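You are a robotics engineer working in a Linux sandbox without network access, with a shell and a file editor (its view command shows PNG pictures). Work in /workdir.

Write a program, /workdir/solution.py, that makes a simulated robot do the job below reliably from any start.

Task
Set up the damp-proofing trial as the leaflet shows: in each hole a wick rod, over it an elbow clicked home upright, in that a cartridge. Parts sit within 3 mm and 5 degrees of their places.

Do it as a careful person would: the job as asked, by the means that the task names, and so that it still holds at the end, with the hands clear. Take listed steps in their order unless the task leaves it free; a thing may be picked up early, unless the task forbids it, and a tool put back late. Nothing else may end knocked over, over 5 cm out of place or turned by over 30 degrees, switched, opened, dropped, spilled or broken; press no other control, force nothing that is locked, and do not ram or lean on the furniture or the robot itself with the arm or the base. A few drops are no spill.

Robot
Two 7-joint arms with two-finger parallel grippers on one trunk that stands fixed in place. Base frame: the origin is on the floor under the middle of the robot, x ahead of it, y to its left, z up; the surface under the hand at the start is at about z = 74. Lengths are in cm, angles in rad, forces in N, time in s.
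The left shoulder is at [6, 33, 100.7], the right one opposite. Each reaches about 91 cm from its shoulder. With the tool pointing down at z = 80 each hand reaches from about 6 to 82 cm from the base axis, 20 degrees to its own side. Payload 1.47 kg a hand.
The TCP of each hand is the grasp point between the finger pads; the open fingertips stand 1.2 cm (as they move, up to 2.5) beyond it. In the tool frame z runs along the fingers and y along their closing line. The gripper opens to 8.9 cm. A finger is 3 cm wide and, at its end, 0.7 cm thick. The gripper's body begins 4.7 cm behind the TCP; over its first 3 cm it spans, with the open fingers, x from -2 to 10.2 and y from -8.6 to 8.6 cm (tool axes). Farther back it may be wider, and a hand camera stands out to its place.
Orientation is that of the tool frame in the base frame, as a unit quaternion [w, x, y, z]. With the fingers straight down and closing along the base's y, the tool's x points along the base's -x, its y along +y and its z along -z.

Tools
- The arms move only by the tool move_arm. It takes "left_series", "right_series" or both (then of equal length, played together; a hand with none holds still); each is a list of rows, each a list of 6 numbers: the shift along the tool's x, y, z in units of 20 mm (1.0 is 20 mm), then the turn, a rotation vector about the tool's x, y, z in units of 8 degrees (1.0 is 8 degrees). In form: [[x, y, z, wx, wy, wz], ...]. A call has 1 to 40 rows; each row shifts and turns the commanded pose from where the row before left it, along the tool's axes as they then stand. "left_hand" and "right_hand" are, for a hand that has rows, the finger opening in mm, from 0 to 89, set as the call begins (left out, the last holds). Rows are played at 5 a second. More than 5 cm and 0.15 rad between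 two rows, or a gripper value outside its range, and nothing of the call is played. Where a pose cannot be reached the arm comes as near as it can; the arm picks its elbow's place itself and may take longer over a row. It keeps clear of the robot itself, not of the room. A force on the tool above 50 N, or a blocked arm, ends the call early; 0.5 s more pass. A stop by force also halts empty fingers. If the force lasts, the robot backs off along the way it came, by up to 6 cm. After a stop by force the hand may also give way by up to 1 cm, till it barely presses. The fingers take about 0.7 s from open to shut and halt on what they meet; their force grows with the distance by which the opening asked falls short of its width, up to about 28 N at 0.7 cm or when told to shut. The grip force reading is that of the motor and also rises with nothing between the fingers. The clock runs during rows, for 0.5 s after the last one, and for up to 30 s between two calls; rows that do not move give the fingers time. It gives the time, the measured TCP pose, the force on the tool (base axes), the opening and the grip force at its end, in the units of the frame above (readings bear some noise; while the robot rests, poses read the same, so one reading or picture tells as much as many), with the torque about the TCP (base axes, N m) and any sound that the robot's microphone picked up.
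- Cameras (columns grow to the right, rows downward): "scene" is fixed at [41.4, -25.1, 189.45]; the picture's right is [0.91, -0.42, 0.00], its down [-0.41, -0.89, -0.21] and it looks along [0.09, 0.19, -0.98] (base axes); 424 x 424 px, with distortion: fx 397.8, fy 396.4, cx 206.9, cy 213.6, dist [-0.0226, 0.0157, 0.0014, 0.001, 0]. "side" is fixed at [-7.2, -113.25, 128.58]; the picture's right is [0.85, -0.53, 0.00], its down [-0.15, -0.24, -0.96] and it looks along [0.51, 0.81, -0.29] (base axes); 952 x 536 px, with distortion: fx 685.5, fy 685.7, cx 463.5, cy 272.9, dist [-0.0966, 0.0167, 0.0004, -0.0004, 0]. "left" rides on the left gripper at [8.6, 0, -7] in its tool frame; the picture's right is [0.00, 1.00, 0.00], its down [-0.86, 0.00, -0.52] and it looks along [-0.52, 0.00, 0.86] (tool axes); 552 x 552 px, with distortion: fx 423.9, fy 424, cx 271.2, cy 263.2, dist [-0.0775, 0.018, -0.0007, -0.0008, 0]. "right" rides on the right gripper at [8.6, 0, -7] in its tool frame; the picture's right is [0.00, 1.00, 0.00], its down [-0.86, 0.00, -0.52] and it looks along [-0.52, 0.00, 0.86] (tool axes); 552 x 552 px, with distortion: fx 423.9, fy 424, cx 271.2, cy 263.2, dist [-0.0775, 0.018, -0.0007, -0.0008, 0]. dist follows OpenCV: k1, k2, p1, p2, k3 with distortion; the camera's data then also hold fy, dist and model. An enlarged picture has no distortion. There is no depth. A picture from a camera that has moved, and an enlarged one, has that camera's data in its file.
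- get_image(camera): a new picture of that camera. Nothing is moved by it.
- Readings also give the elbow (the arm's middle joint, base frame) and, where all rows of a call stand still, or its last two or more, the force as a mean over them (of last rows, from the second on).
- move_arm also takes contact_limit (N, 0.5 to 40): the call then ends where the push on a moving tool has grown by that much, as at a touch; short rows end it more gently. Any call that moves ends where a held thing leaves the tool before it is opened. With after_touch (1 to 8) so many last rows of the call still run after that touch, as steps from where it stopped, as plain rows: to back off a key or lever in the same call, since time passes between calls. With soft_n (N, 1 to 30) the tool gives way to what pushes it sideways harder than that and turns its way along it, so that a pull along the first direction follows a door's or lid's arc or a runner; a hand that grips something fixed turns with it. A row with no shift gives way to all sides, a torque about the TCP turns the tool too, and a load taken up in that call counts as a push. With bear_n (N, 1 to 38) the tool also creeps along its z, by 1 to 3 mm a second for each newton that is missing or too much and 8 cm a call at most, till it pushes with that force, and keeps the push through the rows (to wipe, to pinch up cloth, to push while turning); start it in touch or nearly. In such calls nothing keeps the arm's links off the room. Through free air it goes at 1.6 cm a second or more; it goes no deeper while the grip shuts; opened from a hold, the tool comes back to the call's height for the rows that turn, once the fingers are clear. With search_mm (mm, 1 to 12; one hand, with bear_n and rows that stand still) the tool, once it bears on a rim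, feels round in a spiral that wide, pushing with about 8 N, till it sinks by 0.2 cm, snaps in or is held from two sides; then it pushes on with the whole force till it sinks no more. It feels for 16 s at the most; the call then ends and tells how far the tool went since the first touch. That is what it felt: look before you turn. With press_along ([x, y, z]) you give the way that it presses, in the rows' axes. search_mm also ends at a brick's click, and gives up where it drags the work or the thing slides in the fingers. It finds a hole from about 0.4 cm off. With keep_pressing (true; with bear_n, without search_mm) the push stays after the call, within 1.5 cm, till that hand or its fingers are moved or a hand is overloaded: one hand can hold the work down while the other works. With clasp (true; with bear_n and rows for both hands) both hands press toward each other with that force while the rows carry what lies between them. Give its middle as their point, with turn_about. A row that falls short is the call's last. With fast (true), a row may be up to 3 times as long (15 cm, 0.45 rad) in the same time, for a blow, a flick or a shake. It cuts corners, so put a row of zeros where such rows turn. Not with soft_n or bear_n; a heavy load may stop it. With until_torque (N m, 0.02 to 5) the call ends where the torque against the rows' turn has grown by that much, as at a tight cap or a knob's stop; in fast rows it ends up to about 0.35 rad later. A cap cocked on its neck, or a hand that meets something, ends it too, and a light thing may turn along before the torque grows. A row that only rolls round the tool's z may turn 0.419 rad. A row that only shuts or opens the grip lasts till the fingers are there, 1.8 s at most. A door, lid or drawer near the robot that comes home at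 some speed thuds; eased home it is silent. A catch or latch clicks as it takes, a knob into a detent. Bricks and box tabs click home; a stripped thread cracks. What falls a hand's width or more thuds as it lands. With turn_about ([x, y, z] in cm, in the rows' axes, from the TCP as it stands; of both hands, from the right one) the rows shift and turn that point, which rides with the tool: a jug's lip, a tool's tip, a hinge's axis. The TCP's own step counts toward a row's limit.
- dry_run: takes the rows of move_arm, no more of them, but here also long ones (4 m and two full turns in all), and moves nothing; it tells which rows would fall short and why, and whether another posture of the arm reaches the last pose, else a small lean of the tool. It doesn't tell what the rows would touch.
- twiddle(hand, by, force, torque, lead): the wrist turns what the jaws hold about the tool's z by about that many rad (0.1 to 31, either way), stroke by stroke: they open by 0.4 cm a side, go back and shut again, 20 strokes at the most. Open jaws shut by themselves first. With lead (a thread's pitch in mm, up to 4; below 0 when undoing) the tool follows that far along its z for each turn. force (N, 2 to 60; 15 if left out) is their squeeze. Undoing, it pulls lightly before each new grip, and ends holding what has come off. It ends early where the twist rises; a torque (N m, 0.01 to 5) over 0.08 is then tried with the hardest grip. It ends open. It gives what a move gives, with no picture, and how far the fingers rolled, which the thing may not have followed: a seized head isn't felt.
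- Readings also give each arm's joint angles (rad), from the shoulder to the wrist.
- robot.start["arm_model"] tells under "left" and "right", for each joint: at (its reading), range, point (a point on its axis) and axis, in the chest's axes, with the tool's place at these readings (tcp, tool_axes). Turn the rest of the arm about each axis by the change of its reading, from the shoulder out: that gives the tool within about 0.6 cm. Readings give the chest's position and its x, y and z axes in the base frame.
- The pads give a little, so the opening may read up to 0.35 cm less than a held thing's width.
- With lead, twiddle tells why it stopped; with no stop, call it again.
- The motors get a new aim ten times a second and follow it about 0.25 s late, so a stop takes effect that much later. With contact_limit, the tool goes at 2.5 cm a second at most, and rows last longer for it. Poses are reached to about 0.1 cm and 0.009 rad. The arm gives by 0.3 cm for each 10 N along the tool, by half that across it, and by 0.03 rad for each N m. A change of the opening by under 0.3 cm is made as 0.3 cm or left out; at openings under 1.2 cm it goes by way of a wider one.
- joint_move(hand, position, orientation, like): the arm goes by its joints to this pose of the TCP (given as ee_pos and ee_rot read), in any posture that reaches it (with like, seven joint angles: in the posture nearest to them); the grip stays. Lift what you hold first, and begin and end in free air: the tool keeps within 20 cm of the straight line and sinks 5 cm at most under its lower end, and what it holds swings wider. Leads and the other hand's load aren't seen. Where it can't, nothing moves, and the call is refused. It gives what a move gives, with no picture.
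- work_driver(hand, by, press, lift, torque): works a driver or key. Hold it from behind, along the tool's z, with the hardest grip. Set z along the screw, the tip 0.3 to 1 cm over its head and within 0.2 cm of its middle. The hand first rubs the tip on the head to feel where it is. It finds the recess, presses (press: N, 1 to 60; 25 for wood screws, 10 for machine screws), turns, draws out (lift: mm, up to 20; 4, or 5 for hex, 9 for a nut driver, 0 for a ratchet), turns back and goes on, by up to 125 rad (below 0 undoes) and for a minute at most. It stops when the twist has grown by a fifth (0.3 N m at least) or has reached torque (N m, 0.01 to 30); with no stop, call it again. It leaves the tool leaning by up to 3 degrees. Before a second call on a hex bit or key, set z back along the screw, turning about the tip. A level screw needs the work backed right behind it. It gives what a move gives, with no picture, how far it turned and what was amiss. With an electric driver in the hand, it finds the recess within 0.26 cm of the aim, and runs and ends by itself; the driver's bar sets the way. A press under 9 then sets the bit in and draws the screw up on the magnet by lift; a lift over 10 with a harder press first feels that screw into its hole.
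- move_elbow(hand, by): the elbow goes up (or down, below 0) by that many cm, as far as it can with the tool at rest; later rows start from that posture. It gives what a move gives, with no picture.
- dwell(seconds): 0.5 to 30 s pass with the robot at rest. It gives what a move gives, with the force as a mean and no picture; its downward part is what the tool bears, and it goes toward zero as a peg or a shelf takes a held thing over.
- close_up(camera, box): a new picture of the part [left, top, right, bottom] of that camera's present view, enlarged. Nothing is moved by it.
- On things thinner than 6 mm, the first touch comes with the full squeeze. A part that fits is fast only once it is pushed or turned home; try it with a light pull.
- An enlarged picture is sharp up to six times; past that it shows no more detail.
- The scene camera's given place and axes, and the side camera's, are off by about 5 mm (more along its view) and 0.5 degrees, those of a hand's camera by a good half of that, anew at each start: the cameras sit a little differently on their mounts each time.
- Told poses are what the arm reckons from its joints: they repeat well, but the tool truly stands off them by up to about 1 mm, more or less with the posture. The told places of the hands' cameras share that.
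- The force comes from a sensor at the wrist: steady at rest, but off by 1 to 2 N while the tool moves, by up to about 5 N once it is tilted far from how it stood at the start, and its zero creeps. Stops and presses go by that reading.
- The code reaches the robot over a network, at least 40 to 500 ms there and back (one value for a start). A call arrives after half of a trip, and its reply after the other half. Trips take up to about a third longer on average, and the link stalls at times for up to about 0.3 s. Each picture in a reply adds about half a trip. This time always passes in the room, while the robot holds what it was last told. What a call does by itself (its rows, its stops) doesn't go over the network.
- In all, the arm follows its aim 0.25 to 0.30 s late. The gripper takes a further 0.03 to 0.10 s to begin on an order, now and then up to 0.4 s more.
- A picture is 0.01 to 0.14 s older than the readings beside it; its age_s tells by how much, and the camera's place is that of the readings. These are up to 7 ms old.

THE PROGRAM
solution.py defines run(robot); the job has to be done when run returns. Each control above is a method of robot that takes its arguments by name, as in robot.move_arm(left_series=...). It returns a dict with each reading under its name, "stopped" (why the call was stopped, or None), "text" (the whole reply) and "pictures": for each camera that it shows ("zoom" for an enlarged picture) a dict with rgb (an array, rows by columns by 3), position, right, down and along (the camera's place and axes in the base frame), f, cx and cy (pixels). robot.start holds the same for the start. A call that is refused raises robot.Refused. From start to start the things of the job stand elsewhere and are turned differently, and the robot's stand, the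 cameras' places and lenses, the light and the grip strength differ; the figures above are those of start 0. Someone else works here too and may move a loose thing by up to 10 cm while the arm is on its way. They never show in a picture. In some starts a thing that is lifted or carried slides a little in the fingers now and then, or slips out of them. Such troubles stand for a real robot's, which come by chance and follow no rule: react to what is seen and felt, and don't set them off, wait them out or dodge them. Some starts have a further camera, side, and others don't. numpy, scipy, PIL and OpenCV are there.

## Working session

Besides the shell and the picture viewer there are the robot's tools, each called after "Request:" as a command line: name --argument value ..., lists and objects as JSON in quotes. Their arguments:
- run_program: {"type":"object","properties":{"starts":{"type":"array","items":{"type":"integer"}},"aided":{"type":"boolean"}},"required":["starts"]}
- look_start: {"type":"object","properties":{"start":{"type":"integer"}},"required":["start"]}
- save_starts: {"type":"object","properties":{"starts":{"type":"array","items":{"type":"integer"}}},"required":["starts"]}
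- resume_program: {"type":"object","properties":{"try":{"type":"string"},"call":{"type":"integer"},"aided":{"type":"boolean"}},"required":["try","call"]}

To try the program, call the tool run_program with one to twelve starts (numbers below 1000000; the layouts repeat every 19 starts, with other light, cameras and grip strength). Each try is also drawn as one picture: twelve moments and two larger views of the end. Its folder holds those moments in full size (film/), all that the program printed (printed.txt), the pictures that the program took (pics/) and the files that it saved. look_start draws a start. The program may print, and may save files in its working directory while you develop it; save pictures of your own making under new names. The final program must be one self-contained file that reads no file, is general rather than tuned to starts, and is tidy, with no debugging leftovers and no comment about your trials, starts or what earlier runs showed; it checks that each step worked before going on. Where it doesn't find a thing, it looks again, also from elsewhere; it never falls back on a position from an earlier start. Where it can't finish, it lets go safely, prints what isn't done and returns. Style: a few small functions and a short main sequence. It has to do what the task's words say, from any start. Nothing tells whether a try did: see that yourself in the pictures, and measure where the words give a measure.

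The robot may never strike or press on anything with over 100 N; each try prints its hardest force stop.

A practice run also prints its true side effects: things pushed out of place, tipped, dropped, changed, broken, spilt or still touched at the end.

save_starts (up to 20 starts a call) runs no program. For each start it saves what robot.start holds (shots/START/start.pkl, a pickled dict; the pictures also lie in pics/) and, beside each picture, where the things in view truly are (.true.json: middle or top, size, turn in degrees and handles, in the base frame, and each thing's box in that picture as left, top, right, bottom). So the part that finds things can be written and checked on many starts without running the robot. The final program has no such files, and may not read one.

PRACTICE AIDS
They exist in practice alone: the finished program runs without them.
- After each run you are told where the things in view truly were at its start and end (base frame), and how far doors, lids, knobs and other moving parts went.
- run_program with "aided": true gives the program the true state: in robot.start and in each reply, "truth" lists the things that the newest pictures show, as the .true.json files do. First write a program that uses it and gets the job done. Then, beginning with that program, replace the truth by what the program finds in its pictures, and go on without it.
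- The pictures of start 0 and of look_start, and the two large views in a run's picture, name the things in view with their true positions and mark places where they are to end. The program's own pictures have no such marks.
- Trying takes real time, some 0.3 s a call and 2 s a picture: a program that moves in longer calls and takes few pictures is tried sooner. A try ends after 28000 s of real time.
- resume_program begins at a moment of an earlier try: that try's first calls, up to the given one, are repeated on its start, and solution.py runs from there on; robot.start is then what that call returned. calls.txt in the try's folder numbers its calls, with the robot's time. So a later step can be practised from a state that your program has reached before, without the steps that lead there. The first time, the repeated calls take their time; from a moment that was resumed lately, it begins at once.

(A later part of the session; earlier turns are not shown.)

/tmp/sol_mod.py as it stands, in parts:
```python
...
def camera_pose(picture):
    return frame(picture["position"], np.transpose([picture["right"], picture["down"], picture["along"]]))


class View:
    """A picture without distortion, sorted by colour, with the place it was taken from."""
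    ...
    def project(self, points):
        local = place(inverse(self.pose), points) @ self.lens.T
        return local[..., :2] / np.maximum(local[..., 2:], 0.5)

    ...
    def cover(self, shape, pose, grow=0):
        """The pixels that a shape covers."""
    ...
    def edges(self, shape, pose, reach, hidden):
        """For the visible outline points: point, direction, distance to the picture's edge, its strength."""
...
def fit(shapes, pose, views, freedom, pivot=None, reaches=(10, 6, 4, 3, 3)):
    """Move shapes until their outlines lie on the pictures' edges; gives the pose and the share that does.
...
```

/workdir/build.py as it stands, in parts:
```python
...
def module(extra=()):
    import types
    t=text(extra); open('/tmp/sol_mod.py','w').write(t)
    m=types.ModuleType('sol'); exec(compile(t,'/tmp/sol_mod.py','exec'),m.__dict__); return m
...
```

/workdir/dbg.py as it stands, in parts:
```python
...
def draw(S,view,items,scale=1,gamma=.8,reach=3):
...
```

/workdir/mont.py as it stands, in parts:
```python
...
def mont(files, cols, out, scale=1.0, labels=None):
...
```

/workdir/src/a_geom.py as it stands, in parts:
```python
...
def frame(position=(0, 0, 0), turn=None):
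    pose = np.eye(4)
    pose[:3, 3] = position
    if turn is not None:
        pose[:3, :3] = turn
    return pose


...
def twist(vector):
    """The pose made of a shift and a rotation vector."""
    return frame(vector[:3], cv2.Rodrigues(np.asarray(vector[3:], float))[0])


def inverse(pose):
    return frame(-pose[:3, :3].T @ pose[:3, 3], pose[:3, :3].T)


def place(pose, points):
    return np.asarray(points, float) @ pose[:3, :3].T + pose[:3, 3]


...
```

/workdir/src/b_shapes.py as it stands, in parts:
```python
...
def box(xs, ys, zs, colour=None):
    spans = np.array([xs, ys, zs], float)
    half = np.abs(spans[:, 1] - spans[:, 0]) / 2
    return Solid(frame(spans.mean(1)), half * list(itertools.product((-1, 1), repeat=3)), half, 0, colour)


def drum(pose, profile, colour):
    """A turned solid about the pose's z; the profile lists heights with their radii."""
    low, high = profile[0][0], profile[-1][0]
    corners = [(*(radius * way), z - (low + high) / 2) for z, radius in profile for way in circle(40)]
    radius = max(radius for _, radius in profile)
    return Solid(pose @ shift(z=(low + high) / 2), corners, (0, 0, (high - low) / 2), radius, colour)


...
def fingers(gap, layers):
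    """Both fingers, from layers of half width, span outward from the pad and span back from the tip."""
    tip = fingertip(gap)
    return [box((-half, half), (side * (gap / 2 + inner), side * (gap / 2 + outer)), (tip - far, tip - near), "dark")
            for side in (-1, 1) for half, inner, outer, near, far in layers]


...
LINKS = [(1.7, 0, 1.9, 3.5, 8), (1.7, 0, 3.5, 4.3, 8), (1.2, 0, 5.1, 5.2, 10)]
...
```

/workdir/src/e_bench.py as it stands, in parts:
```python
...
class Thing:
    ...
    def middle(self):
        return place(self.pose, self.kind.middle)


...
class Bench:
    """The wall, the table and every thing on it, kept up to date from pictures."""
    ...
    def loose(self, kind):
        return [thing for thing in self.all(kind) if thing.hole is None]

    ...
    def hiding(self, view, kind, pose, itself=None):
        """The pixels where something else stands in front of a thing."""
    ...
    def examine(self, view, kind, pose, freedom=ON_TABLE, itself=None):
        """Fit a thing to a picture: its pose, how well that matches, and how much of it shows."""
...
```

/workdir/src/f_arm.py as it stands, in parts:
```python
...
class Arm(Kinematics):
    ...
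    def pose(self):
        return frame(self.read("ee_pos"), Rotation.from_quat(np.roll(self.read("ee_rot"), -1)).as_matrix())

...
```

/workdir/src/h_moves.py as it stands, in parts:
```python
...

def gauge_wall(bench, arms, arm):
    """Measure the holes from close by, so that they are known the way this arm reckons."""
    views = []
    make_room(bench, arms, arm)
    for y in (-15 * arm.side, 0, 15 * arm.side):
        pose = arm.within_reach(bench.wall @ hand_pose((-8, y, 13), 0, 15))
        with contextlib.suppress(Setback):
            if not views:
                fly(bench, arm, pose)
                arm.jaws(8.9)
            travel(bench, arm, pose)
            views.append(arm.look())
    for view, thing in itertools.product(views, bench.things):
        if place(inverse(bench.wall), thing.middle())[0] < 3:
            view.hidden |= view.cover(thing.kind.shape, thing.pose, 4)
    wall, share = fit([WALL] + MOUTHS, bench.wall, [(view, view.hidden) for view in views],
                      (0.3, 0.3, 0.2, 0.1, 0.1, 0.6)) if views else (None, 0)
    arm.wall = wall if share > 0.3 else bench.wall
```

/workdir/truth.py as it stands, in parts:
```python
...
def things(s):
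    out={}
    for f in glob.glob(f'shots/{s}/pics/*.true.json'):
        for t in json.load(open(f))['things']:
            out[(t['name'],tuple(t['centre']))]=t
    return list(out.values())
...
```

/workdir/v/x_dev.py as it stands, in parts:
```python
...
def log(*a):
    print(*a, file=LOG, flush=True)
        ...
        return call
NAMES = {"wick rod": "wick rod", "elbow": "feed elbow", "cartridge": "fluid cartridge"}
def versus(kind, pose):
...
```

```bash
cd /workdir && grep -v "^  #" runs/016_start0/log.txt | cut -c1-200 | sed 's/ ft \[.*//' | grep -v "^> pick"
```

```text
survey wall [60.97  3.16 74.  ] -0.4468433706111105 [('wick rod', 5), ('elbow', 5), ('cartridge', 5), ('wick rest', 1), ('rack', 1)]
> stock [('wick rod', 5), ('elbow', 5), ('cartridge', 5)]
== t46 real 33 right cartridge at [ 54.61 -19.86  81.25] -> [ 52.73 -26.78  74.  ] grip 0 [150.   0.   0.] [149.6   0.   -0. ] open 6.2 6.2
> grip shift [ 0.02 -0.06  0.03] turn [0.03 0.85 0.01]  est-true [0.02 0.07 0.02] axis [-0.01  0.01  1.  ] true [52.7, -26.8, 83.7] yaw -169.0 tilt 1
> press left 0.4 
> feed True
> inspect off [-0.09 -0.07  0.05] [-0.27 -0.6  -0.  ] match 0.94 shown 1.00 est-true [0.05 0.15 0.1 ] axis [-0.01  0.    1.  ] true [52.6, -27.0, 81.2] yaw -169.0 tilt 0
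== t85 real 57 right cartridge at [53.97 -1.01 81.25] -> [ 40.73 -26.69  74.  ] grip 0 [90.  0. -0.] [59.6  0.   0. ] open 6.2 6.2
> grip shift [-0.01 -0.03  0.  ] turn [-0.11  0.24  0.01]  est-true [ 0.04 -0.02  0.04] axis [0.   0.01 1.  ] true [40.7, -26.7, 83.7] yaw 53.0 tilt 0
> press left 0.43 
> feed True
> inspect off [0.01 0.02 0.09] [-0.49  0.27 -0.  ] match 0.92 shown 1.00 est-true [0.04 0.03 0.14] axis [0.   0.01 1.  ] true [40.7, -26.7, 81.2] yaw 53.0 tilt 0
== t128 real 85 left cartridge at [32.71 19.14 76.1 ] -> [75.23 37.05 74.  ] grip 7 [-90.1 -45.   -0. ] [-45.4  45.    0. ] open 6.2 6.2
! check_pick: the cartridge is not where it was
! take: the cartridge is not where it was
> stock [('wick rod', 5), ('elbow', 5), ('cartridge', 5)]
> wall left [60.98  3.04 74.  ] [ 0.06 -0.01  0.08] False
== t156 real 99 left wick rod at [41.83  4.27 76.  ] -> 4 grip 1 [1.8 4.  0. ] [-0.4  4.   0. ] open 3.2 3.2
> grip shift [ 0.09 -0.01 -0.14] turn [ 0.    0.35 -0.15]  est-true [-0.1  -0.03  0.02] axis [ 1.    0.01 -0.01] true [54.3, 23.2, 81.1] yaw -90.0 tilt 90
> press left 0.04 
> feed False
> press left 0.54 
> push True
> inspect off [0. 0. 0.] [0. 0. 0.] match 0.00 shown 0.00 est-true [0.07 0.03 0.12] axis [1. 0. 0.] true [63.8, 23.0, 80.9] yaw -90.0 tilt 90
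== t257 real 181 left wick rod at [41.66  8.77 76.  ] -> 3 grip 1 [1.8 4.  0. ] [-0.4  4.   0. ] open 3.2 3.2
> grip shift [-0.13  0.03 -0.12] turn [-0.02  0.46 -0.08]  est-true [ 0.04 -0.06  0.07] axis [ 1.    0.01 -0.01] true [54.3, 13.2, 80.9] yaw -90.0 tilt 90
> press left -0.03 
> feed False
> press left 0.58 
> push True
> inspect off [0. 0. 0.] [0. 0. 0.] match 0.00 shown 0.00 est-true [0.09 0.03 0.11] axis [1. 0. 0.] true [63.8, 13.0, 80.9] yaw -90.0 tilt 90
== t360 real 266 left wick rod at [41.93 -0.04 76.  ] -> 2 grip 1 [ 1.7  4.  -0. ] [-0.4  4.   0. ] open 3.2 3.2
> grip shift [ 0.13  0.01 -0.  ] turn [-0.02  0.32 -0.26]  est-true [-0.1  -0.08  0.  ] axis [ 1.    0.01 -0.01] true [54.3, 3.2, 81.0] yaw -90.0 tilt 90
> press left -0.07 
> feed False
> press left 0.57 
> push True
> inspect off [0. 0. 0.] [0. 0. 0.] match 0.00 shown 0.00 est-true [0.1  0.03 0.1 ] axis [1. 0. 0.] true [63.8, 3.0, 80.9] yaw -90.0 tilt 90
== t465 real 358 left wick rod at [42.2  -4.59 76.  ] -> 1 grip 3 [ 1.7 12.   0. ] [-0.4 12.   0. ] open 3.2 3.2
> grip shift [ 0.1   0.02 -0.06] turn [-0.05  0.11 -0.15]  est-true [-0.08 -0.03  0.04] axis [ 1.  0. -0.] true [54.3, -6.8, 80.9] yaw -90.0 tilt 90
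> press left -0.1 
> feed False
> press left 0.62 
> push True
> inspect off [0. 0. 0.] [0. 0. 0.] match 0.00 shown 0.00 est-true [0.12 0.03 0.09] axis [1. 0. 0.] true [63.8, -7.0, 80.9] yaw -90.0 tilt 90
== t574 real 450 right cartridge at [ 52.52 -26.77  81.25] -> [ 52.73 -26.78  74.  ] grip 0 [74.6 -0.   0. ] [74.6  0.   0. ] open 6.2 6.2
> grip shift [ 0.02 -0.05 -0.06] turn [ 0.13 -0.09  0.01]  est-true [ 0.05 -0.07  0.08] axis [-0. -0.  1.] true [52.7, -26.7, 83.7] yaw -169.0 tilt 0
> press left 0.46 
> feed True
> inspect off [0.01 0.06 0.07] [-0.47  0.12 -0.  ] match 0.92 shown 1.00 est-true [ 0.04 -0.01  0.12] axis [0.   0.01 1.  ] true [52.7, -26.7, 81.2] yaw -169.0 tilt 0
> wall right [61.01  2.99 73.92] [-0.    0.    0.04] False
== t624 real 485 right wick rod at [41.52 13.25 76.  ] -> 0 grip 1 [1.9 4.  0. ] [-0.4  4.   0. ] open 3.2 3.2
> grip shift [-0.11 -0.04 -0.08] turn [ 0.01  0.78 -0.28]  est-true [ 0.09 -0.06 -0.  ] axis [ 1.    0.   -0.01] true [54.4, -16.9, 81.0] yaw -90.0 tilt 90
> press left -0.07 
> feed False
> press left 0.6 
> push True
> inspect off [0. 0. 0.] [0. 0. 0.] match 0.00 shown 0.00 est-true [ 0.15 -0.01  0.03] axis [ 1.  0. -0.] true [63.8, -17.0, 80.9] yaw -90.0 tilt 90
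== t759 real 597 left elbow at [54.9  22.74 76.55] -> [48.81 21.25 75.17] grip 4 [107.6   0.   -0. ] [89.6  0.  -0. ] open 3.7 4.7
> grip shift [-0.13  0.02  0.24] turn [-0.02  0.47 -0.07]  est-true [ 0.06  0.15 -0.3 ] axis [ 1. -0. -0.] true [51.0, 21.2, 79.0] yaw -90.0 tilt 90
> press left 0.14 
> feed True
> inspect off [-0.22 -0.11 -0.02] [0.83 0.69 0.21] match 0.86 shown 1.00 est-true [-0.11 -0.07 -0.02] axis [ 1.   -0.   -0.01] true [51.0, 21.2, 76.5] yaw -90.0 tilt 90
== t790 real 622 left elbow at [51.11 21.24 76.55] -> 4 grip 0 [-0.4  4.   0. ] [-0.4  4.   0. ] open 4.35 4.35
> grip shift [ 0.03 -0.01  0.1 ] turn [ 0.04  2.7  -0.1 ]  est-true [ 0.   -0.03 -0.11] axis [ 1.    0.   -0.05] true [53.5, 23.1, 82.4] yaw -90.0 tilt 90
> press left 0.42 snap
> feed True
> inspect off [-0.14 -0.03  0.04] [-0.    0.66  0.34] match 0.89 shown 1.00 est-true [-0.09 -0.    0.09] axis [ 1.    0.01 -0.01] true [58.5, 23.0, 82.3] yaw -90.0 tilt 90
== t841 real 672 left elbow at [41.08 24.55 76.54] -> 3 grip 0 [6.5 4.  0. ] [-0.4  4.   0. ] open 4.35 4.35
> grip shift [0.06 0.   0.07] turn [ 0.01  2.66 -0.  ]  est-true [-0.02 -0.01 -0.17] axis [ 1.    0.   -0.05] true [53.5, 13.1, 82.4] yaw -90.0 tilt 90
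> press left 0.41 snap
> feed True
> inspect off [-0.18 -0.06  0.05] [0.06 0.52 0.25] match 0.89 shown 1.00 est-true [-0.11 -0.03  0.09] axis [ 1.    0.01 -0.01] true [58.5, 13.0, 82.3] yaw -90.0 tilt 90
== t886 real 715 left elbow at [41.21 33.18 76.55] -> 2 grip 0 [23.6  4.  -0. ] [-0.4  4.   0. ] open 4.35 4.35
> grip shift [-0.01 -0.01  0.04] turn [-0.03  2.2  -0.03]  est-true [-0.11 -0.02 -0.15] axis [ 1.    0.01 -0.04] true [53.7, 3.1, 82.4] yaw -89.0 tilt 90
> press left 0.47 snap
> feed True
> inspect off [0. 0. 0.] [0. 0. 0.] match 0.00 shown 0.12 est-true [0.08 0.02 0.03] axis [1. 0. 0.] true [58.5, 3.0, 82.3] yaw -90.0 tilt 90
== t934 real 761 left elbow at [58.87 40.92 76.55] -> 1 grip 0 [8.7 4.  0. ] [-0.4  4.   0. ] open 4.35 4.35
> grip shift [-0.01 -0.   -0.04] turn [ 0.03  1.73 -0.06]  est-true [-0.07 -0.02 -0.13] axis [ 1.    0.   -0.03] true [53.6, -6.9, 82.4] yaw -90.0 tilt 90
> press left 0.51 snap
> feed True
> inspect off [0. 0. 0.] [0. 0. 0.] match 0.00 shown 0.17 est-true [0.1  0.02 0.02] axis [1. 0. 0.] true [58.5, -7.0, 82.3] yaw -90.0 tilt 90
== t992 real 813 left elbow at [49.59 45.69 76.55] -> [42.84 25.3  75.17] grip 8 [-173.5    0.     0. ] [-150.4   -0.    -0. ] open 4.7 4.7
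> grip shift [0.04 0.04 0.05] turn [-0.15 -1.12 -0.09]  est-true [-0.05 -0.16 -0.12] axis [ 1.   -0.01 -0.02] true [45.2, 25.4, 79.1] yaw -90.0 tilt 90
> press left 0.39 
> feed True
> inspect off [ 0.04 -0.02  0.01] [-0.58  1.95 -0.12] match 0.87 shown 1.00 est-true [-0.03 -0.14  0.01] axis [ 1.   -0.01 -0.03] true [45.2, 25.4, 76.5] yaw -90.0 tilt 90
== t1089 real 896 right elbow at [45.14 25.28 76.55] -> 0 grip 0 [-0.4  4.   0. ] [-0.4  4.   0. ] open 4.35 4.35
> grip shift [ 0.04 -0.01 -0.02] turn [-0.    2.38 -0.12]  est-true [ 0.01 -0.06 -0.1 ] axis [ 1.    0.   -0.04] true [53.6, -16.9, 82.4] yaw -90.0 tilt 90
> press left 0.48 snap
> feed True
> inspect off [0. 0. 0.] [0. 0. 0.] match 0.00 shown 0.12 est-true [ 0.13 -0.01 -0.05] axis [ 1.  0. -0.] true [58.5, -17.0, 82.3] yaw -90.0 tilt 90
== t1138 real 942 left cartridge at [ 40.76 -26.7   81.25] -> 4 grip 2 [119.6 -15.    0. ] [164.6 -15.   -0. ] open 6.2 6.2
> grip shift [ 0.05  0.02 -0.07] turn [ 0.02 -1.43  0.01]  est-true [-0.03 -0.1   0.04] axis [ 0.02 -0.01  1.  ] true [56.3, 23.1, 93.5] yaw 98.0 tilt 1
> press left 0.35 
> feed True
> inspect off [-0.32 -0.17 -0.02] [-0.18 -2.04  0.  ] match 0.90 shown 1.00 est-true [-0.17 -0.16 -0.05] axis [-0.04  0.    1.  ] true [56.1, 23.0, 89.5] yaw 99.0 tilt 2
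== t1203 real 1000 right cartridge at [ 52.4  -26.76  81.25] -> 3 grip 2 [-165.4  -15.    -0. ] [-135.4  -15.    -0. ] open 6.2 6.2
> grip shift [ 0.09 -0.04 -0.02] turn [ 0.02 -0.23 -0.  ]  est-true [0.   0.09 0.03] axis [ 0. -0.  1.] true [56.4, 13.0, 93.4] yaw -139.0 tilt 1
> press left 0.4 
> feed True
> inspect off [-0.18  0.07  0.05] [ 0.65 -1.39  0.  ] match 0.92 shown 1.00 est-true [-0.07  0.16 -0.07] axis [-0.02 -0.01  1.  ] true [56.2, 12.9, 89.5] yaw -139.0 tilt 1
== t1264 real 1057 right cartridge at [ 48.93 -44.93  81.25] -> 2 grip 0 [-120.   -0.    0.] [-75.4  -0.    0. ] open 6.2 6.2
> grip shift [ 0.02 -0.01 -0.09] turn [-0.04  0.08  0.01]  est-true [-0.11  0.09  0.04] axis [ 0. -0.  1.] true [56.3, 2.9, 93.4] yaw 76.0 tilt 0
> press left 0.38 
> feed True
> inspect off [0.04 0.14 0.16] [-0.06  1.11 -0.  ] match 0.82 shown 1.00 est-true [-0.05  0.13  0.04] axis [0.02 0.   1.  ] true [56.4, 3.0, 89.5] yaw 76.0 tilt 1
== t1328 real 1116 right cartridge at [ 70.59 -38.88  81.25] -> 1 grip 0 [-105.    0.   -0.] [-75.4  -0.    0. ] open 6.2 6.2
> grip shift [ 0.07 -0.03 -0.03] turn [-0.08  0.28  0.01]  est-true [-0.04  0.06  0.04] axis [ 0.   -0.01  1.  ] true [56.3, -7.0, 93.3] yaw -162.0 tilt 0
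> press left 0.37 
> feed True
> inspect off [-0.03  0.05  0.16] [ 0.26  1.13 -0.  ] match 0.88 shown 1.00 est-true [-0.11  0.04  0.03] axis [ 0.02 -0.    1.  ] true [56.4, -7.0, 89.5] yaw -161.0 tilt 1
== t1391 real 1172 right cartridge at [ 71.69 -30.45  81.25] -> 0 grip 0 [-90.   0.  -0.] [-75.4  -0.    0. ] open 6.2 6.2
> grip shift [ 0.02 -0.04 -0.09] turn [ 0.01 -0.14  0.01]  est-true [-0.1   0.1   0.04] axis [0. 0. 1.] true [56.4, -17.1, 93.3] yaw 128.0 tilt 0
> press left 0.4 
> feed True
> inspect off [0.01 0.18 0.15] [-0.22  1.46 -0.  ] match 0.89 shown 1.00 est-true [-0.07  0.07  0.03] axis [0.03 0.   1.  ] true [56.4, -16.9, 89.5] yaw 128.0 tilt 2
END t1457 real 1226 cpu 47
```

View /workdir/runs/016_start0/film.png

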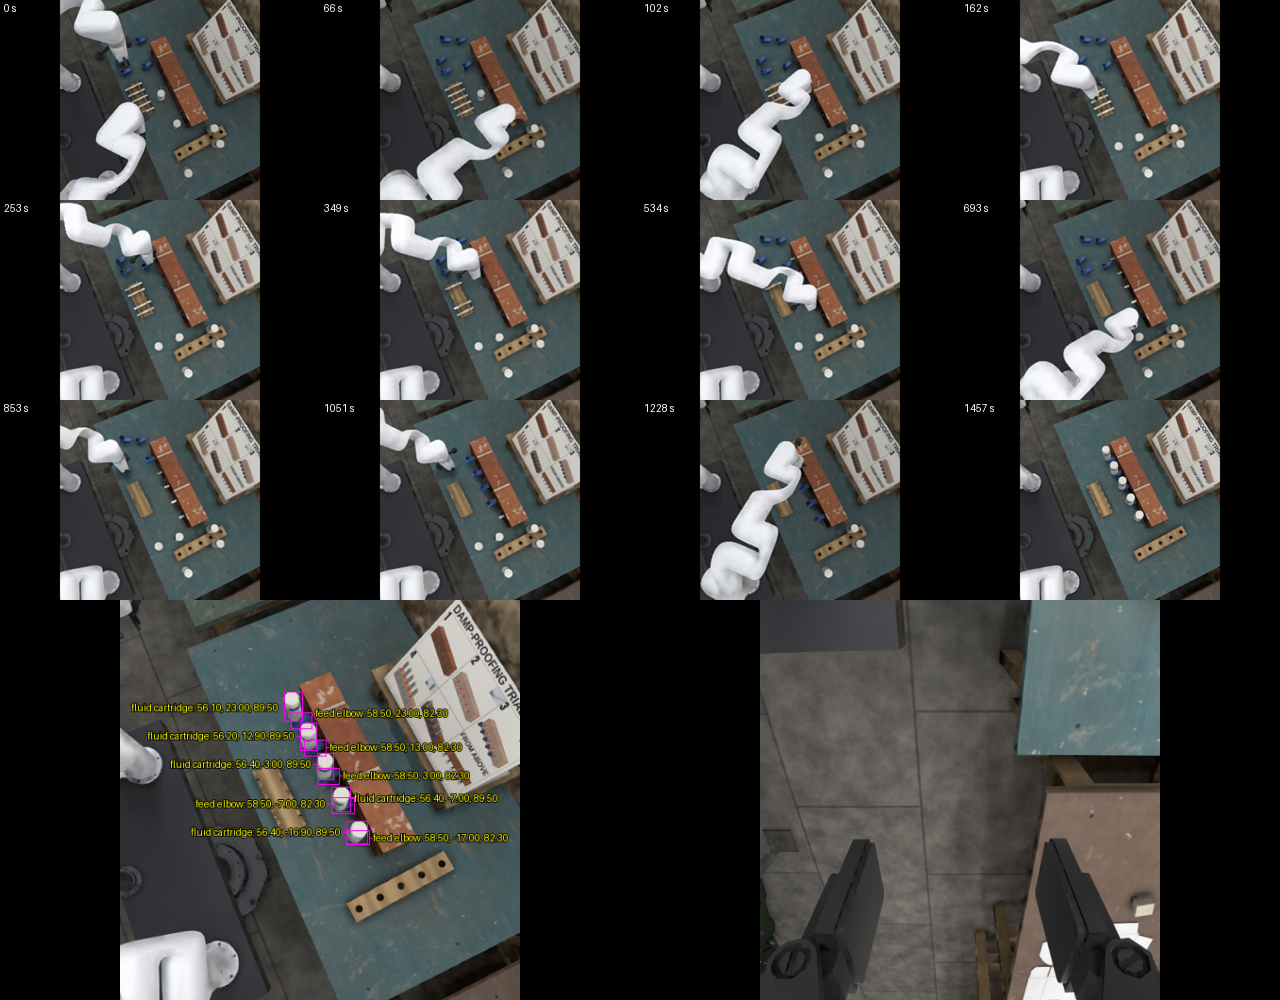

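```bash
cd /workdir && cat > seg.py <<'E'
import sys,re,glob
def seg(run,t0,t1):
    f=glob.glob(f'/workdir/runs/{run}*/log.txt')[0]; on=False
    for l in open(f):
        m=re.search(r' t(\d+) ',l)
        if m: on=t0<=int(m.group(1))<=t1
        if on:
            l=re.sub(r' j3,7 \[.*?\]','',l.rstrip()); l=l.replace('nd): the force on the tool changed by as much as was asked;','TOUCH'); l=re.sub(r' +',' ',l).replace('[ ','[').replace(' ]',']')
            print(l[:230])
seg(sys.argv[1],int(sys.argv[2]),int(sys.argv[3]))
E
python3 seg.py 016 180 257 | awk 'NR<22 || NR%4==0'; echo; python3 seg.py 016 815 835;  echo; python3 seg.py 016 1358 1390
```

```text
 #97 t183 l 14 [58.81 23.05 82.44] [-0. 4.4 -0.1] F [-0.9 -1.2 0.2] T [-0.06 -0.03 -0.07] g 1.16
> press left 0.04
 #98 t184 l 1 [58.81 23.05 82.44] [-0. 4.4 -0.1] F [0.2 -1. -0.2] T [-0.06 -0.01 -0.08] g 1.16
> feed False
 #99 t185 l 3 [58.73 23.04 82.41] [0. 4.4 0.] F [-0.3 0.2 -0.2] T [-0.03 -0.04 -0.01] g 3.16
 #100 t187 l 4 [51.37 23.1 82.41] [-0.1 4.5 0.] F [-0.2 0.2 -0.3] T [-0.03 -0.02 0.] g 3.16
 #101 t188 l 1 [51.44 23.12 81.62] [0. 4. 0.1] F [0. 0.3 -0.2] T [-0.04 0. -0.01] g 3.16
 #102 t189 l 3 [51.4 23.04 81.6] [0. 4. 0.2] F [-0.2 0.1 -0.2] T [-0.01 -0.03 -0.01] g 0.0
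 #103 t191 l 7 [52.17 23.09 81.84] [-0.2 3.8 0.2] F [-0.2 0.2 -0.1] T [-0.04 -0.02 -0.01] g 0.0 TOUCH
 #104 t193 l 13 [52.72 23.08 81.83] [-0.2 3.7 0.1] F [-0.3 0. 0.1] T [0.01 -0.03 0.] g 0.0 TOUCH
 #105 t194 l 11 [52.82 23.07 81.8] [-0.2 3.7 0.1] F [-0.4 0.1 -0.1] T [-0.01 -0.04 -0.01] g 0.0 TOUCH
 #106 t195 l 11 [52.97 23.03 81.81] [-0.2 3.7 0.1] F [-0.3 0.2 -0.2] T [-0.03 -0.04 -0.02] g 0.0 TOUCH
 #107 t196 l 11 [53.06 23.09 81.79] [-0.2 3.7 0.1] F [-0.1 0.3 -0.2] T [-0.04 -0.01 -0.02] g 0.0 TOUCH
 #108 t198 l 10 [53.2 23.1 81.89] [-0.2 3.7 0.1] F [-0.2 0.3 -0.3] T [-0.04 -0.03 -0.02] g 0.0 TOUCH
 #109 t199 l 10 [53.3 23.04 81.82] [-0.2 3.8 -0.1] F [-0.2 0.2 -0.3] T [-0.03 -0.03 -0.01] g 0.0 TOUCH
 #110 t200 l 10 [53.48 23.06 81.81] [-0.2 3.6 -0.1] F [-0.2 0.1 -0.4] T [-0.01 -0.03 -0.01] g 0.0 TOUCH
 #111 t201 l 9 [53.55 23.03 81.82] [0.1 4.1 0.2] F [-0.2 0.4 -0.2] T [-0.05 -0.04 -0.01] g 0.0 TOUCH
 #112 t202 l 9 [53.64 23.04 81.83] [0.1 4.1 0.2] F [-0.4 0.1 -0.2] T [-0.01 -0.05 -0.01] g 0.0 TOUCH
 #113 t204 l 9 [53.77 23.09 81.81] [0.1 4.1 0.2] F [-0.3 0.1 -0.2] T [0. -0.04 -0.01] g 0.0 TOUCH
 #114 t205 l 9 [53.87 23.09 81.79] [0.1 4.1 0.2] F [-0.1 0.2 -0.1] T [-0.03 -0.01 -0.01] g 0.0 TOUCH
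 #115 t206 l 8 [54.13 23.01 81.87] [0.1 4.1 0.2] F [-0.4 0.3 -0.1] T [-0.03 -0.06 -0.01] g 0.0 TOUCH
 #118 t210 l 7 [54.56 23.07 81.8] [0.1 4.1 0.2] F [-0.3 0.2 0.] T [-0.03 -0.04 -0.01] g 0.0 TOUCH
 #122 t216 l 4 [56.46 23.1 81.83] [0.1 4.1 0.2] F [-0.8 0.2 -0.1] T [-0.03 -0.03 -0.01] g 0.0 TOUCH
 #126 t220 l 2 [56.47 23.07 81.82] [0.1 4.1 0.2] F [-0.8 0.4 0.2] T [-0.03 -0.03 -0.01] g 0.0 TOUCH
 #130 t225 l 2 [56.47 23.07 81.8] [0.1 4.1 0.2] F [-0.7 0.2 -0.1] T [-0.04 -0.03 -0.01] g 0.0 TOUCH
 #134 t230 l 2 [56.47 23.07 81.78] [0.1 4.1 0.2] F [-0.7 0.2 -0.1] T [-0.02 -0.01 -0.01] g 0.0 TOUCH
 #138 t235 l 2 [56.49 23.05 81.77] [0.1 4.2 -0.] F [-0.4 0.3 -0.2] T [-0.05 -0.01 -0.01] g 0.0 TOUCH
 #142 t240 l 2 [56.48 23.09 81.79] [0. 4. 0.] F [-0.8 0.4 -0.1] T [-0.06 -0.03 -0.01] g 0.0 TOUCH
 #146 t245 l 2 [56.5 23.1 81.75] [-0. 3.8 -0.1] F [-0.9 0.3 -0.2] T [-0.05 -0.04 -0.01] g 0.0 TOUCH
 #150 t250 l 2 [56.5 23.09 81.78] [-0. 3.8 -0.1] F [-0.9 0.3 0.] T [-0.04 -0.04 -0.01] g 0.0 TOUCH
> press left 0.54
 #156 t257 l 3 [54.73 23.09 85.85] [0.1 4.1 0.2] F [-0.2 0.4 -0.1] T [-0.05 -0.02 -0.01] g 3.2

 #576 t815 l 14 [54.55 23.02 82.68] [0. 6.7 0.2] F [-0.4 0.2 -0.2] T [-0.02 -0.03 0.] g 2.4 TOUCH
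 #577 t818 l 12 [57.05 23.05 82.68] [-0.1 6.3 0.2] F [0.8 -0.6 -3.1] T [-0.04 0.03 -0.03] g 2.4 TOUCH
 #578 t819 l 6 [57.54 22.96 82.66] [-0.2 6.5 -0.1] F [-2. -0.8 -3.2] T [-0.05 0.07 -0.03] g 2.4 TOUCH
 #579 t820 l 1 [57.59 22.95 82.62] [-0.1 6.4 0.] F [-5.2 -0.6 -2.] T [-0.03 0.06 -0.01] g 2.4
 #580 t821 l 1 [57.81 22.98 82.51] [-0.2 6.3 0.] F [-2.9 -1.3 -3.9] T [-0.03 0.12 -0.03] g 2.4
 #581 t822 l 1 [58.15 22.97 82.47] [-0.1 6.5 0.] F [-1. 0.2 -3.9] T [-0.05 0.09 -0.02] g 2.4
 #582 t823 l 3 [58.5 22.95 82.48] [-0.1 6.5 0.] F [-1.7 0. -3.] T [0.01 0.1 0.] g 2.4 TOUCH
 #583 t824 l 2 [58.5 22.96 82.49] [-0.1 6.5 0.] F [-1.8 0.4 -2.5] T [-0.02 0.07 0.] g 2.4 TOUCH
 #584 t825 l 1 [58.53 22.94 82.47] [-0.1 6.4 0.] F [-6.2 0.4 0.1] T [-0.02 0.07 0.01] g 2.4
 #585 t826 l 1 [58.54 22.93 82.45] [-0.1 6.2 0.] F [-10. 0.5 2.4] T [-0.02 0.12 0.] g 2.4
 #586 t827 l 1 [58.55 22.93 82.44] [-0.2 6.1 0.4] F [-13.4 1.5 2.8] T [0.02 0.16 0.03] g 2.4
 #587 t828 l 1 [58.57 22.9 82.42] [0.4 6.7 0.3] F [-16.8 1.6 2.7] T [0.01 0.23 0.02] g 2.4
 #588 t829 l 1 [58.59 22.91 82.43] [0.2 6.4 0.3] F [-20. 0.5 3.] T [-0.01 0.24 0.] g 2.4
 #589 t830 l 1 [58.68 22.95 82.55] [0.1 5.6 0.3] F [-21.3 1.6 4.1] T [0.02 0.71 -0.05] g 2.4 heard: snap
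> press left 0.42 snap
 #590 t831 l 1 [58.65 22.95 82.58] [0.1 6.5 0.3] F [-2.8 -1.3 -7.2] T [0.02 0.42 -0.08] g 2.4
 #591 t832 l 1 [58.64 22.95 82.59] [0.1 6.8 0.2] F [-2.7 -0.7 -4.1] T [0.06 0.43 -0.12] g 2.4
 #592 t833 l 1 [58.63 22.95 82.59] [0.1 6.9 0.3] F [-3.6 0.7 -1.] T [0.07 0.46 -0.16] g 2.4
 #593 t834 l 1 [58.62 22.94 82.58] [0.1 7.2 0.2] F [1.3 -0.7 -2.] T [0.07 0.35 -0.14] g 2.4
 #594 t835 l 1 [58.62 22.94 82.58] [0.1 7.3 0.2] F [-1.8 0. 3.2] T [0.12 0.39 -0.21] g 2.4

 #989 t1358 r 7 [56.36 -7. 97.17] [-75. 0. -0.4] F [-0.2 -0.2 0.9] T [0.03 0.06 0.02] g 4.16 TOUCH
 #990 t1359 r 1 [56.35 -6.98 97.17] [-75. 0.1 -0.3] F [-2.6 0.2 3.1] T [0.06 0.26 0.] g 4.16
 #991 t1360 r 1 [56.31 -7.01 97.16] [-75. -0. -0.2] F [-1.6 0.5 5.] T [0.08 0.21 0.01] g 4.16
 #992 t1361 r 1 [56.29 -7.02 97.16] [-75. 0.2 -0.] F [-2. 0.3 7.8] T [0.06 0.22 0.01] g 4.16
 #993 t1362 r 1 [56.28 -7.02 97.16] [-75. 0.2 -0.] F [-2.4 0.2 10.6] T [-0.01 0.3 0.] g 4.16
 #994 t1363 r 1 [56.21 -7.06 97.11] [-75. 0. 0.3] F [-1.9 0. 12.2] T [-0.03 0.22 0.04] g 4.16
 #995 t1364 r 1 [56.15 -7.03 96.89] [-75. 0.1 0.4] F [-1.6 -0.1 12.1] T [0.07 0.16 0.02] g 4.16
 #996 t1365 r 1 [56.23 -7.04 96.68] [-75. 0.1 0.2] F [-0.1 1. 11.8] T [0.13 0.08 0.] g 4.16
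 #997 t1366 r 1 [56.2 -7. 96.57] [-75. 0.3 0.2] F [-0.2 0.3 11.9] T [0.09 0.02 0.01] g 4.16
 #998 t1367 r 1 [56.21 -7.01 96.34] [-75. 0.3 0.2] F [0.3 0.2 11.8] T [0.07 0.05 0.01] g 4.16
 #999 t1368 r 1 [56.17 -7.05 96.11] [-75. 0.2 0.3] F [0.3 0. 12.] T [0.08 0.03 0.] g 4.16
 #1000 t1369 r 1 [56.22 -7.07 95.94] [-75. 0.1 0.2] F [-1. 0.5 12.4] T [0.04 0.06 0.] g 4.16
 #1001 t1370 r 1 [56.19 -7.09 95.72] [-75. 0.2 0.3] F [-0.3 0.5 12.4] T [0.02 0. 0.01] g 4.16
 #1002 t1371 r 1 [56.18 -7.05 95.53] [-75. 0.2 0.3] F [-0.3 0.8 12.3] T [-0.03 0.01 0.01] g 4.16
 #1003 t1372 r 1 [56.16 -7.07 95.34] [-75. 0.2 0.3] F [0. 0.7 11.7] T [-0.01 0.03 0.01] g 4.16
 #1004 t1373 r 1 [56.17 -7.06 95.18] [-75. 0.2 0.3] F [0. 0.3 12.] T [0.06 0.01 0.01] g 4.16
 #1005 t1374 r 1 [56.18 -7.07 95.17] [-75. 0.2 0.3] F [0.1 0.8 15.4] T [0.03 0.15 0.] g 4.16
 #1006 t1374 r 1 [56.2 -7.06 95.16] [-75. 0.3 0.2] F [-1.1 -0.3 17.5] T [-0.03 0.24 0.01] g 4.16
 #1007 t1376 r 1 [56.2 -7.07 95.16] [-75. 0.3 0.2] F [-1.4 0.4 19.9] T [-0.08 0.3 0.] g 4.16
 #1008 t1376 r 1 [56.2 -7.07 95.16] [-75. 0.1 0.4] F [-0.9 -0.4 22.1] T [-0.08 0.3 0.01] g 4.16
 #1009 t1377 r 1 [56.2 -7.08 95.15] [-75. 0.1 0.6] F [-0.6 0.2 24.3] T [-0.06 0.29 0.] g 4.16
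 #1010 t1378 r 1 [56.25 -7.07 95.15] [-75. 0.2 0.3] F [-0.3 0.3 26.6] T [-0.01 0.22 0.02] g 4.16
 #1011 t1379 r 1 [56.25 -7.07 95.15] [-75. 0.2 0.5] F [-0.2 0.2 28.9] T [-0.01 0.25 0.] g 4.16
 #1012 t1380 r 1 [56.26 -7.07 95.13] [-74.9 0.3 0.2] F [-2.3 -0.5 32.2] T [-0.08 0.09 -0.01] g 4.16
> press left 0.37
 #1013 t1381 r 1 [56.17 -7.12 95.16] [-74.8 0.2 0.6] F [6. 4. 12.4] T [0.19 -0.52 0.05] g 4.16
 #1014 t1382 r 1 [56.24 -7.1 95.12] [-74.9 0.2 0.1] F [4.8 2.9 6.4] T [0.26 -0.58 0.03] g 4.16
 #1015 t1383 r 1 [56.32 -7.05 95.13] [-74.9 0.3 -0.2] F [3.9 2.3 3.7] T [0.27 -0.44 0.01] g 4.16
 #1016 t1384 r 1 [56.42 -7.04 95.13] [-74.9 0.3 -0.8] F [2.5 2. 2.3] T [0.18 -0.32 0.03] g 4.16
 #1017 t1385 r 1 [56.45 -7.04 95.14] [-74.9 0.3 -0.8] F [2.2 1.7 0.8] T [0.21 -0.3 0.01] g 4.16
 #1018 t1386 r 1 [56.49 -7. 95.14] [-74.9 0.5 -1.] F [2.6 0.6 -0.3] T [0.15 -0.26 -0.01] g 4.16
 #1019 t1387 r 1 [56.52 -6.99 95.14] [-74.9 0.5 -1.2] F [1. 0.1 0.4] T [0.12 -0.2 -0.03] g 4.16
> feed True
 #1020 t1389 r 3 [56.46 -7.03 95.14] [-74.9 0.9 -1.6] F [0.3 0. 0.8] T [-0.02 0.06 0.] g 6.2
 #1021 t1390 r 2 [56.55 -6.94 99.13] [-74.9 0.9 -1.5] F [0.1 -0.1 0.3] T [-0.01 0.03 0.] g 6.2
```

```bash
cd /workdir && cat dbg.py && cat > shots.py <<'E'
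import pickle,glob,cv2,numpy as np,build,dbg,mont
S=build.module(); np.set_printoptions(precision=2,suppress=True,linewidth=220)
K={k.name:k for k in (S.rod,S.elbow,S.cartridge,S.rest,S.rack)}
def load(run):
    return pickle.load(open(glob.glob(f'/workdir/runs/{run}*/shots.pkl')[0],'rb'))
def view(e,links=2):
    p=dict(e['pic']); p['rgb']=cv2.imdecode(p['rgb'],1)
    v=S.View(p,S.camera_pose(p)@e['err'],e['cast']); v.hidden=v.cover(S.fingers(e['gap'],S.PADS+S.LINKS[:links]),e['pose'],3); return v
def bench(e):
    b=S.Bench(e['state']['wall'],e['state']['table'])
    for n,P,h,sf in e['state']['things']:
        t=S.Thing(K[n],P,sf); t.hole=h; b.things.append(t)
    return b
E
cat > t16.py <<'E'
from shots import *
L=load('016'); out=[]
G=[i for i,e in enumerate(L) if e['why']=='gauge_grip']
for i in (G[2],G[9],G[10],G[8],G[-5],G[-2]):
    e=L[i]; v=view(e); k=K[e['move']['kind']]
    out.append(dbg.draw(S,v,[(k.shape,e['pose']@S.inverse(e['move']['grip']))],1))
mont.mont(out,3,'v/a.png',1,[str(i) for i in range(6)])
E
python3 t16.py
```

```text
import cv2, numpy as np
def draw(S,view,items,scale=1,gamma=.8,reach=3):
    im=np.ascontiguousarray((255*(view.rgb[:,:,::-1]/255.)**gamma).astype(np.uint8))
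    im=cv2.resize(im,None,fx=scale,fy=scale,interpolation=cv2.INTER_CUBIC)
    for it in items:
        shape,pose=it[:2]
        p,n,o,s=view.edges(shape,pose,reach,it[2] if len(it)>2 else view.hidden)
        if not len(p): continue
        uv=view.project(p)
        for a,oo,ss in zip(uv,o[:,0],s[:,0]):
            cv2.circle(im,tuple(((a+.5)*scale-.5).round().astype(int)),max(0,scale//2),(0,255,0) if abs(oo)<1 and ss>.25 else (0,255,255) if abs(oo)<2 and ss>.25 else (0,0,255),-1)
    return im
def toolpose(S,e):
    w,x,y,z=e['rot']; return S.frame(e['pos'],S.Rotation.from_quat([x,y,z,w]).as_matrix())
```

View /workdir/v/a.png

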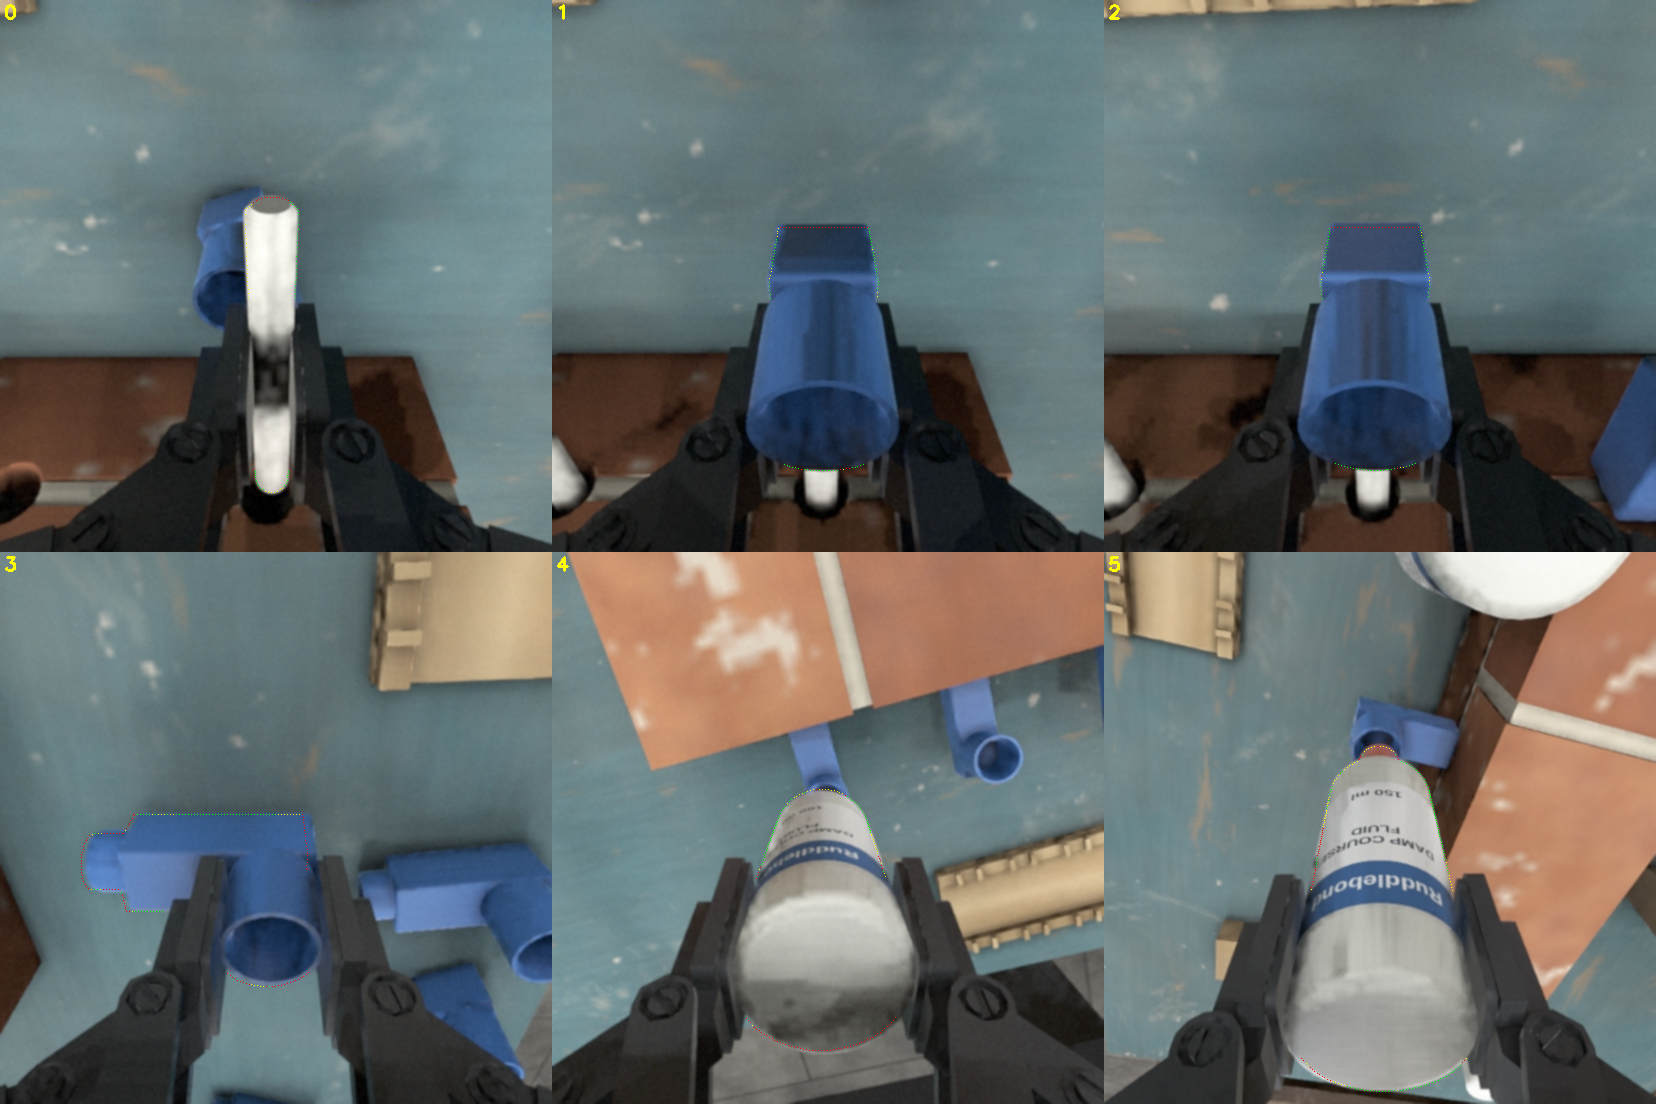

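```bash
cd /workdir && cat > t17.py <<'E'
from shots import *
from scipy.optimize import least_squares
L=load('016')
print([ (t['name'],t['size']) for t in L[0]['truth'] if t['name']!='x'][:3], [t['size'] for e in L for t in e['truth'] or [] if t['name']=='feed elbow'][:1])
def elbow(p):
    return [S.box((p[0],p[1]),(-p[2],p[2]),(-p[3],p[3]),'blue'),S.drum(S.frame(),[(p[3],p[4]),(p[5],p[4])],'blue'),S.drum(S.ALONG_X,[(p[1],p[6]),(p[7],p[6])],'blue')]
def cart(p):
    return [S.drum(S.frame(),[(p[0],p[1]),(p[2],p[3]),(p[4],p[3]),(p[5],p[6])],'label'),S.drum(S.frame(),[(0,.72),(.4,p[7]),(p[0],p[7])],'red')]
def rodf(p):
    return [S.drum(S.ALONG_X,[(-p[0],p[1]),(-p[2],p[3]),(p[2],p[3]),(p[0],p[1])],'pale')]
def cases(kind):
    out=[]
    for e in L:
        if e['why'] not in('check_pick','inspect','gauge_grip','gauge_wall'): continue
        v=view(e); b=bench(e)
        if e['why']=='gauge_grip':
            if e['move']['kind']==kind.name: out.append((v,v.hidden,e['pose']@S.inverse(e['move']['grip']),(.1,.06,.06,.3,.3,.3),e['pose']))
            continue
        for t in b.loose(kind):
            if np.linalg.norm(t.middle()-v.pose[:3,3])<27:
                P,m,sh=b.examine(v,kind,t.pose,itself=t)
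                if m>.7 and sh>.8: out.append((v,b.hiding(v,kind,P,t),P,(1,1,.06,.2,.2,8 if kind is not S.cartridge else .01),None))
    return out
for kind,f,p in ((S.elbow,elbow,[-1.3,4.7,1.175,1.175,1.35,3.925,.95,5.95]),(S.cartridge,cart,[3.3,1.1,4.3,2.1,14.2,14.5,1.8,1.0]),(S.rod,rodf,[5.7,.45,5.55,.6])):
    C=cases(kind); p=np.array(p,float); print(kind.name,len(C))
    for it in range(5):
        A=np.zeros((len(p),len(p))); g=np.zeros(len(p)); tot=[]
        for v,h,P,fr,pv in C:
            P2,sh=S.fit([f(p)],P,[(v,h)],fr,pv if pv is not None else S.frame(S.place(P,kind.middle)),reaches=(6,4,3))
            pts,n,o,s=v.edges(f(p),P2,4,h); o=o[:,0]; w=s[:,0]/(1+(o/1.5)**2)**2; uv=v.project(pts); tot.append(sh)
            def support(shape,pose):
                # move of each outline point along its normal
                out=np.zeros(len(uv))
                base=np.array([np.abs((v.project(S.place(P2,so.corners))@n.T).max(0)-(uv*n).sum(1)) for so in f(p)]); k=base.argmin(0)
                for j,so in enumerate(shape): out[k==j]=(v.project(S.place(pose,so.corners))@n[k==j].T).max(0)
                return out
            s0=support(f(p),P2); J=np.array([(support(f(p+.01*d),P2)-s0)/.01 for d in np.eye(len(p))]).T
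            piv=pv if pv is not None else S.frame(S.place(P,kind.middle)); sc=np.r_[fr[:3],np.radians(fr[3:])]
            Q=np.array([(support(f(p),piv@S.twist(d*sc*.05)@S.inverse(piv)@P2)-s0)/.05 for d in np.eye(6)]).T
            D=S.inverse(piv)@P2@S.inverse(P)@piv; m=np.r_[D[:3,3],S.Rotation.from_matrix(D[:3,:3]).as_rotvec()]/sc
            w=w/6
            H=Q.T*w@Q+np.eye(6); B=J.T*w@Q
            A+=J.T*w@J-B@np.linalg.solve(H,B.T); g+=J.T@(w*o)-B@np.linalg.solve(H,Q.T@(w*o)-m)
        p=p+np.linalg.solve(A+30*np.eye(len(p)),g); print(np.round(p,3).tolist(),round(np.mean(tot),3))
E
python3 t17.py
```

```text
[('wick rod', [1.2, 1.2, 11.4]), ('fluid cartridge', [4.2, 4.2, 14.5]), ('wick rod', [1.2, 1.2, 11.4])] [[2.7, 5.1, 7.3]]
elbow 22
[-1.346, 4.668, 1.174, 1.163, 1.36, 3.91, 0.98, 5.9] 0.926
[-1.358, 4.661, 1.173, 1.158, 1.364, 3.905, 0.999, 5.88] 0.947
[-1.36, 4.658, 1.172, 1.156, 1.365, 3.905, 1.013, 5.869] 0.962
[-1.361, 4.657, 1.172, 1.156, 1.365, 3.905, 1.023, 5.86] 0.966
[-1.36, 4.656, 1.172, 1.156, 1.365, 3.906, 1.031, 5.854] 0.968
cartridge 24
[3.3, 1.1, 4.232, 2.106, 14.215, 14.485, 1.858, 1.046] 0.918
[3.3, 1.1, 4.234, 2.107, 14.223, 14.47, 1.895, 1.051] 0.918
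[3.3, 1.1, 4.249, 2.106, 14.228, 14.463, 1.92, 1.046] 0.921
[3.3, 1.1, 4.269, 2.105, 14.232, 14.463, 1.936, 1.039] 0.92
[3.3, 1.1, 4.287, 2.103, 14.235, 14.46, 1.952, 1.032] 0.922
wick rod 13
[5.678, 0.493, 5.52, 0.604] 0.928
[5.677, 0.487, 5.513, 0.605] 0.926
[5.676, 0.483, 5.508, 0.605] 0.93
[5.682, 0.477, 5.507, 0.605] 0.929
[5.687, 0.471, 5.506, 0.605] 0.929
```

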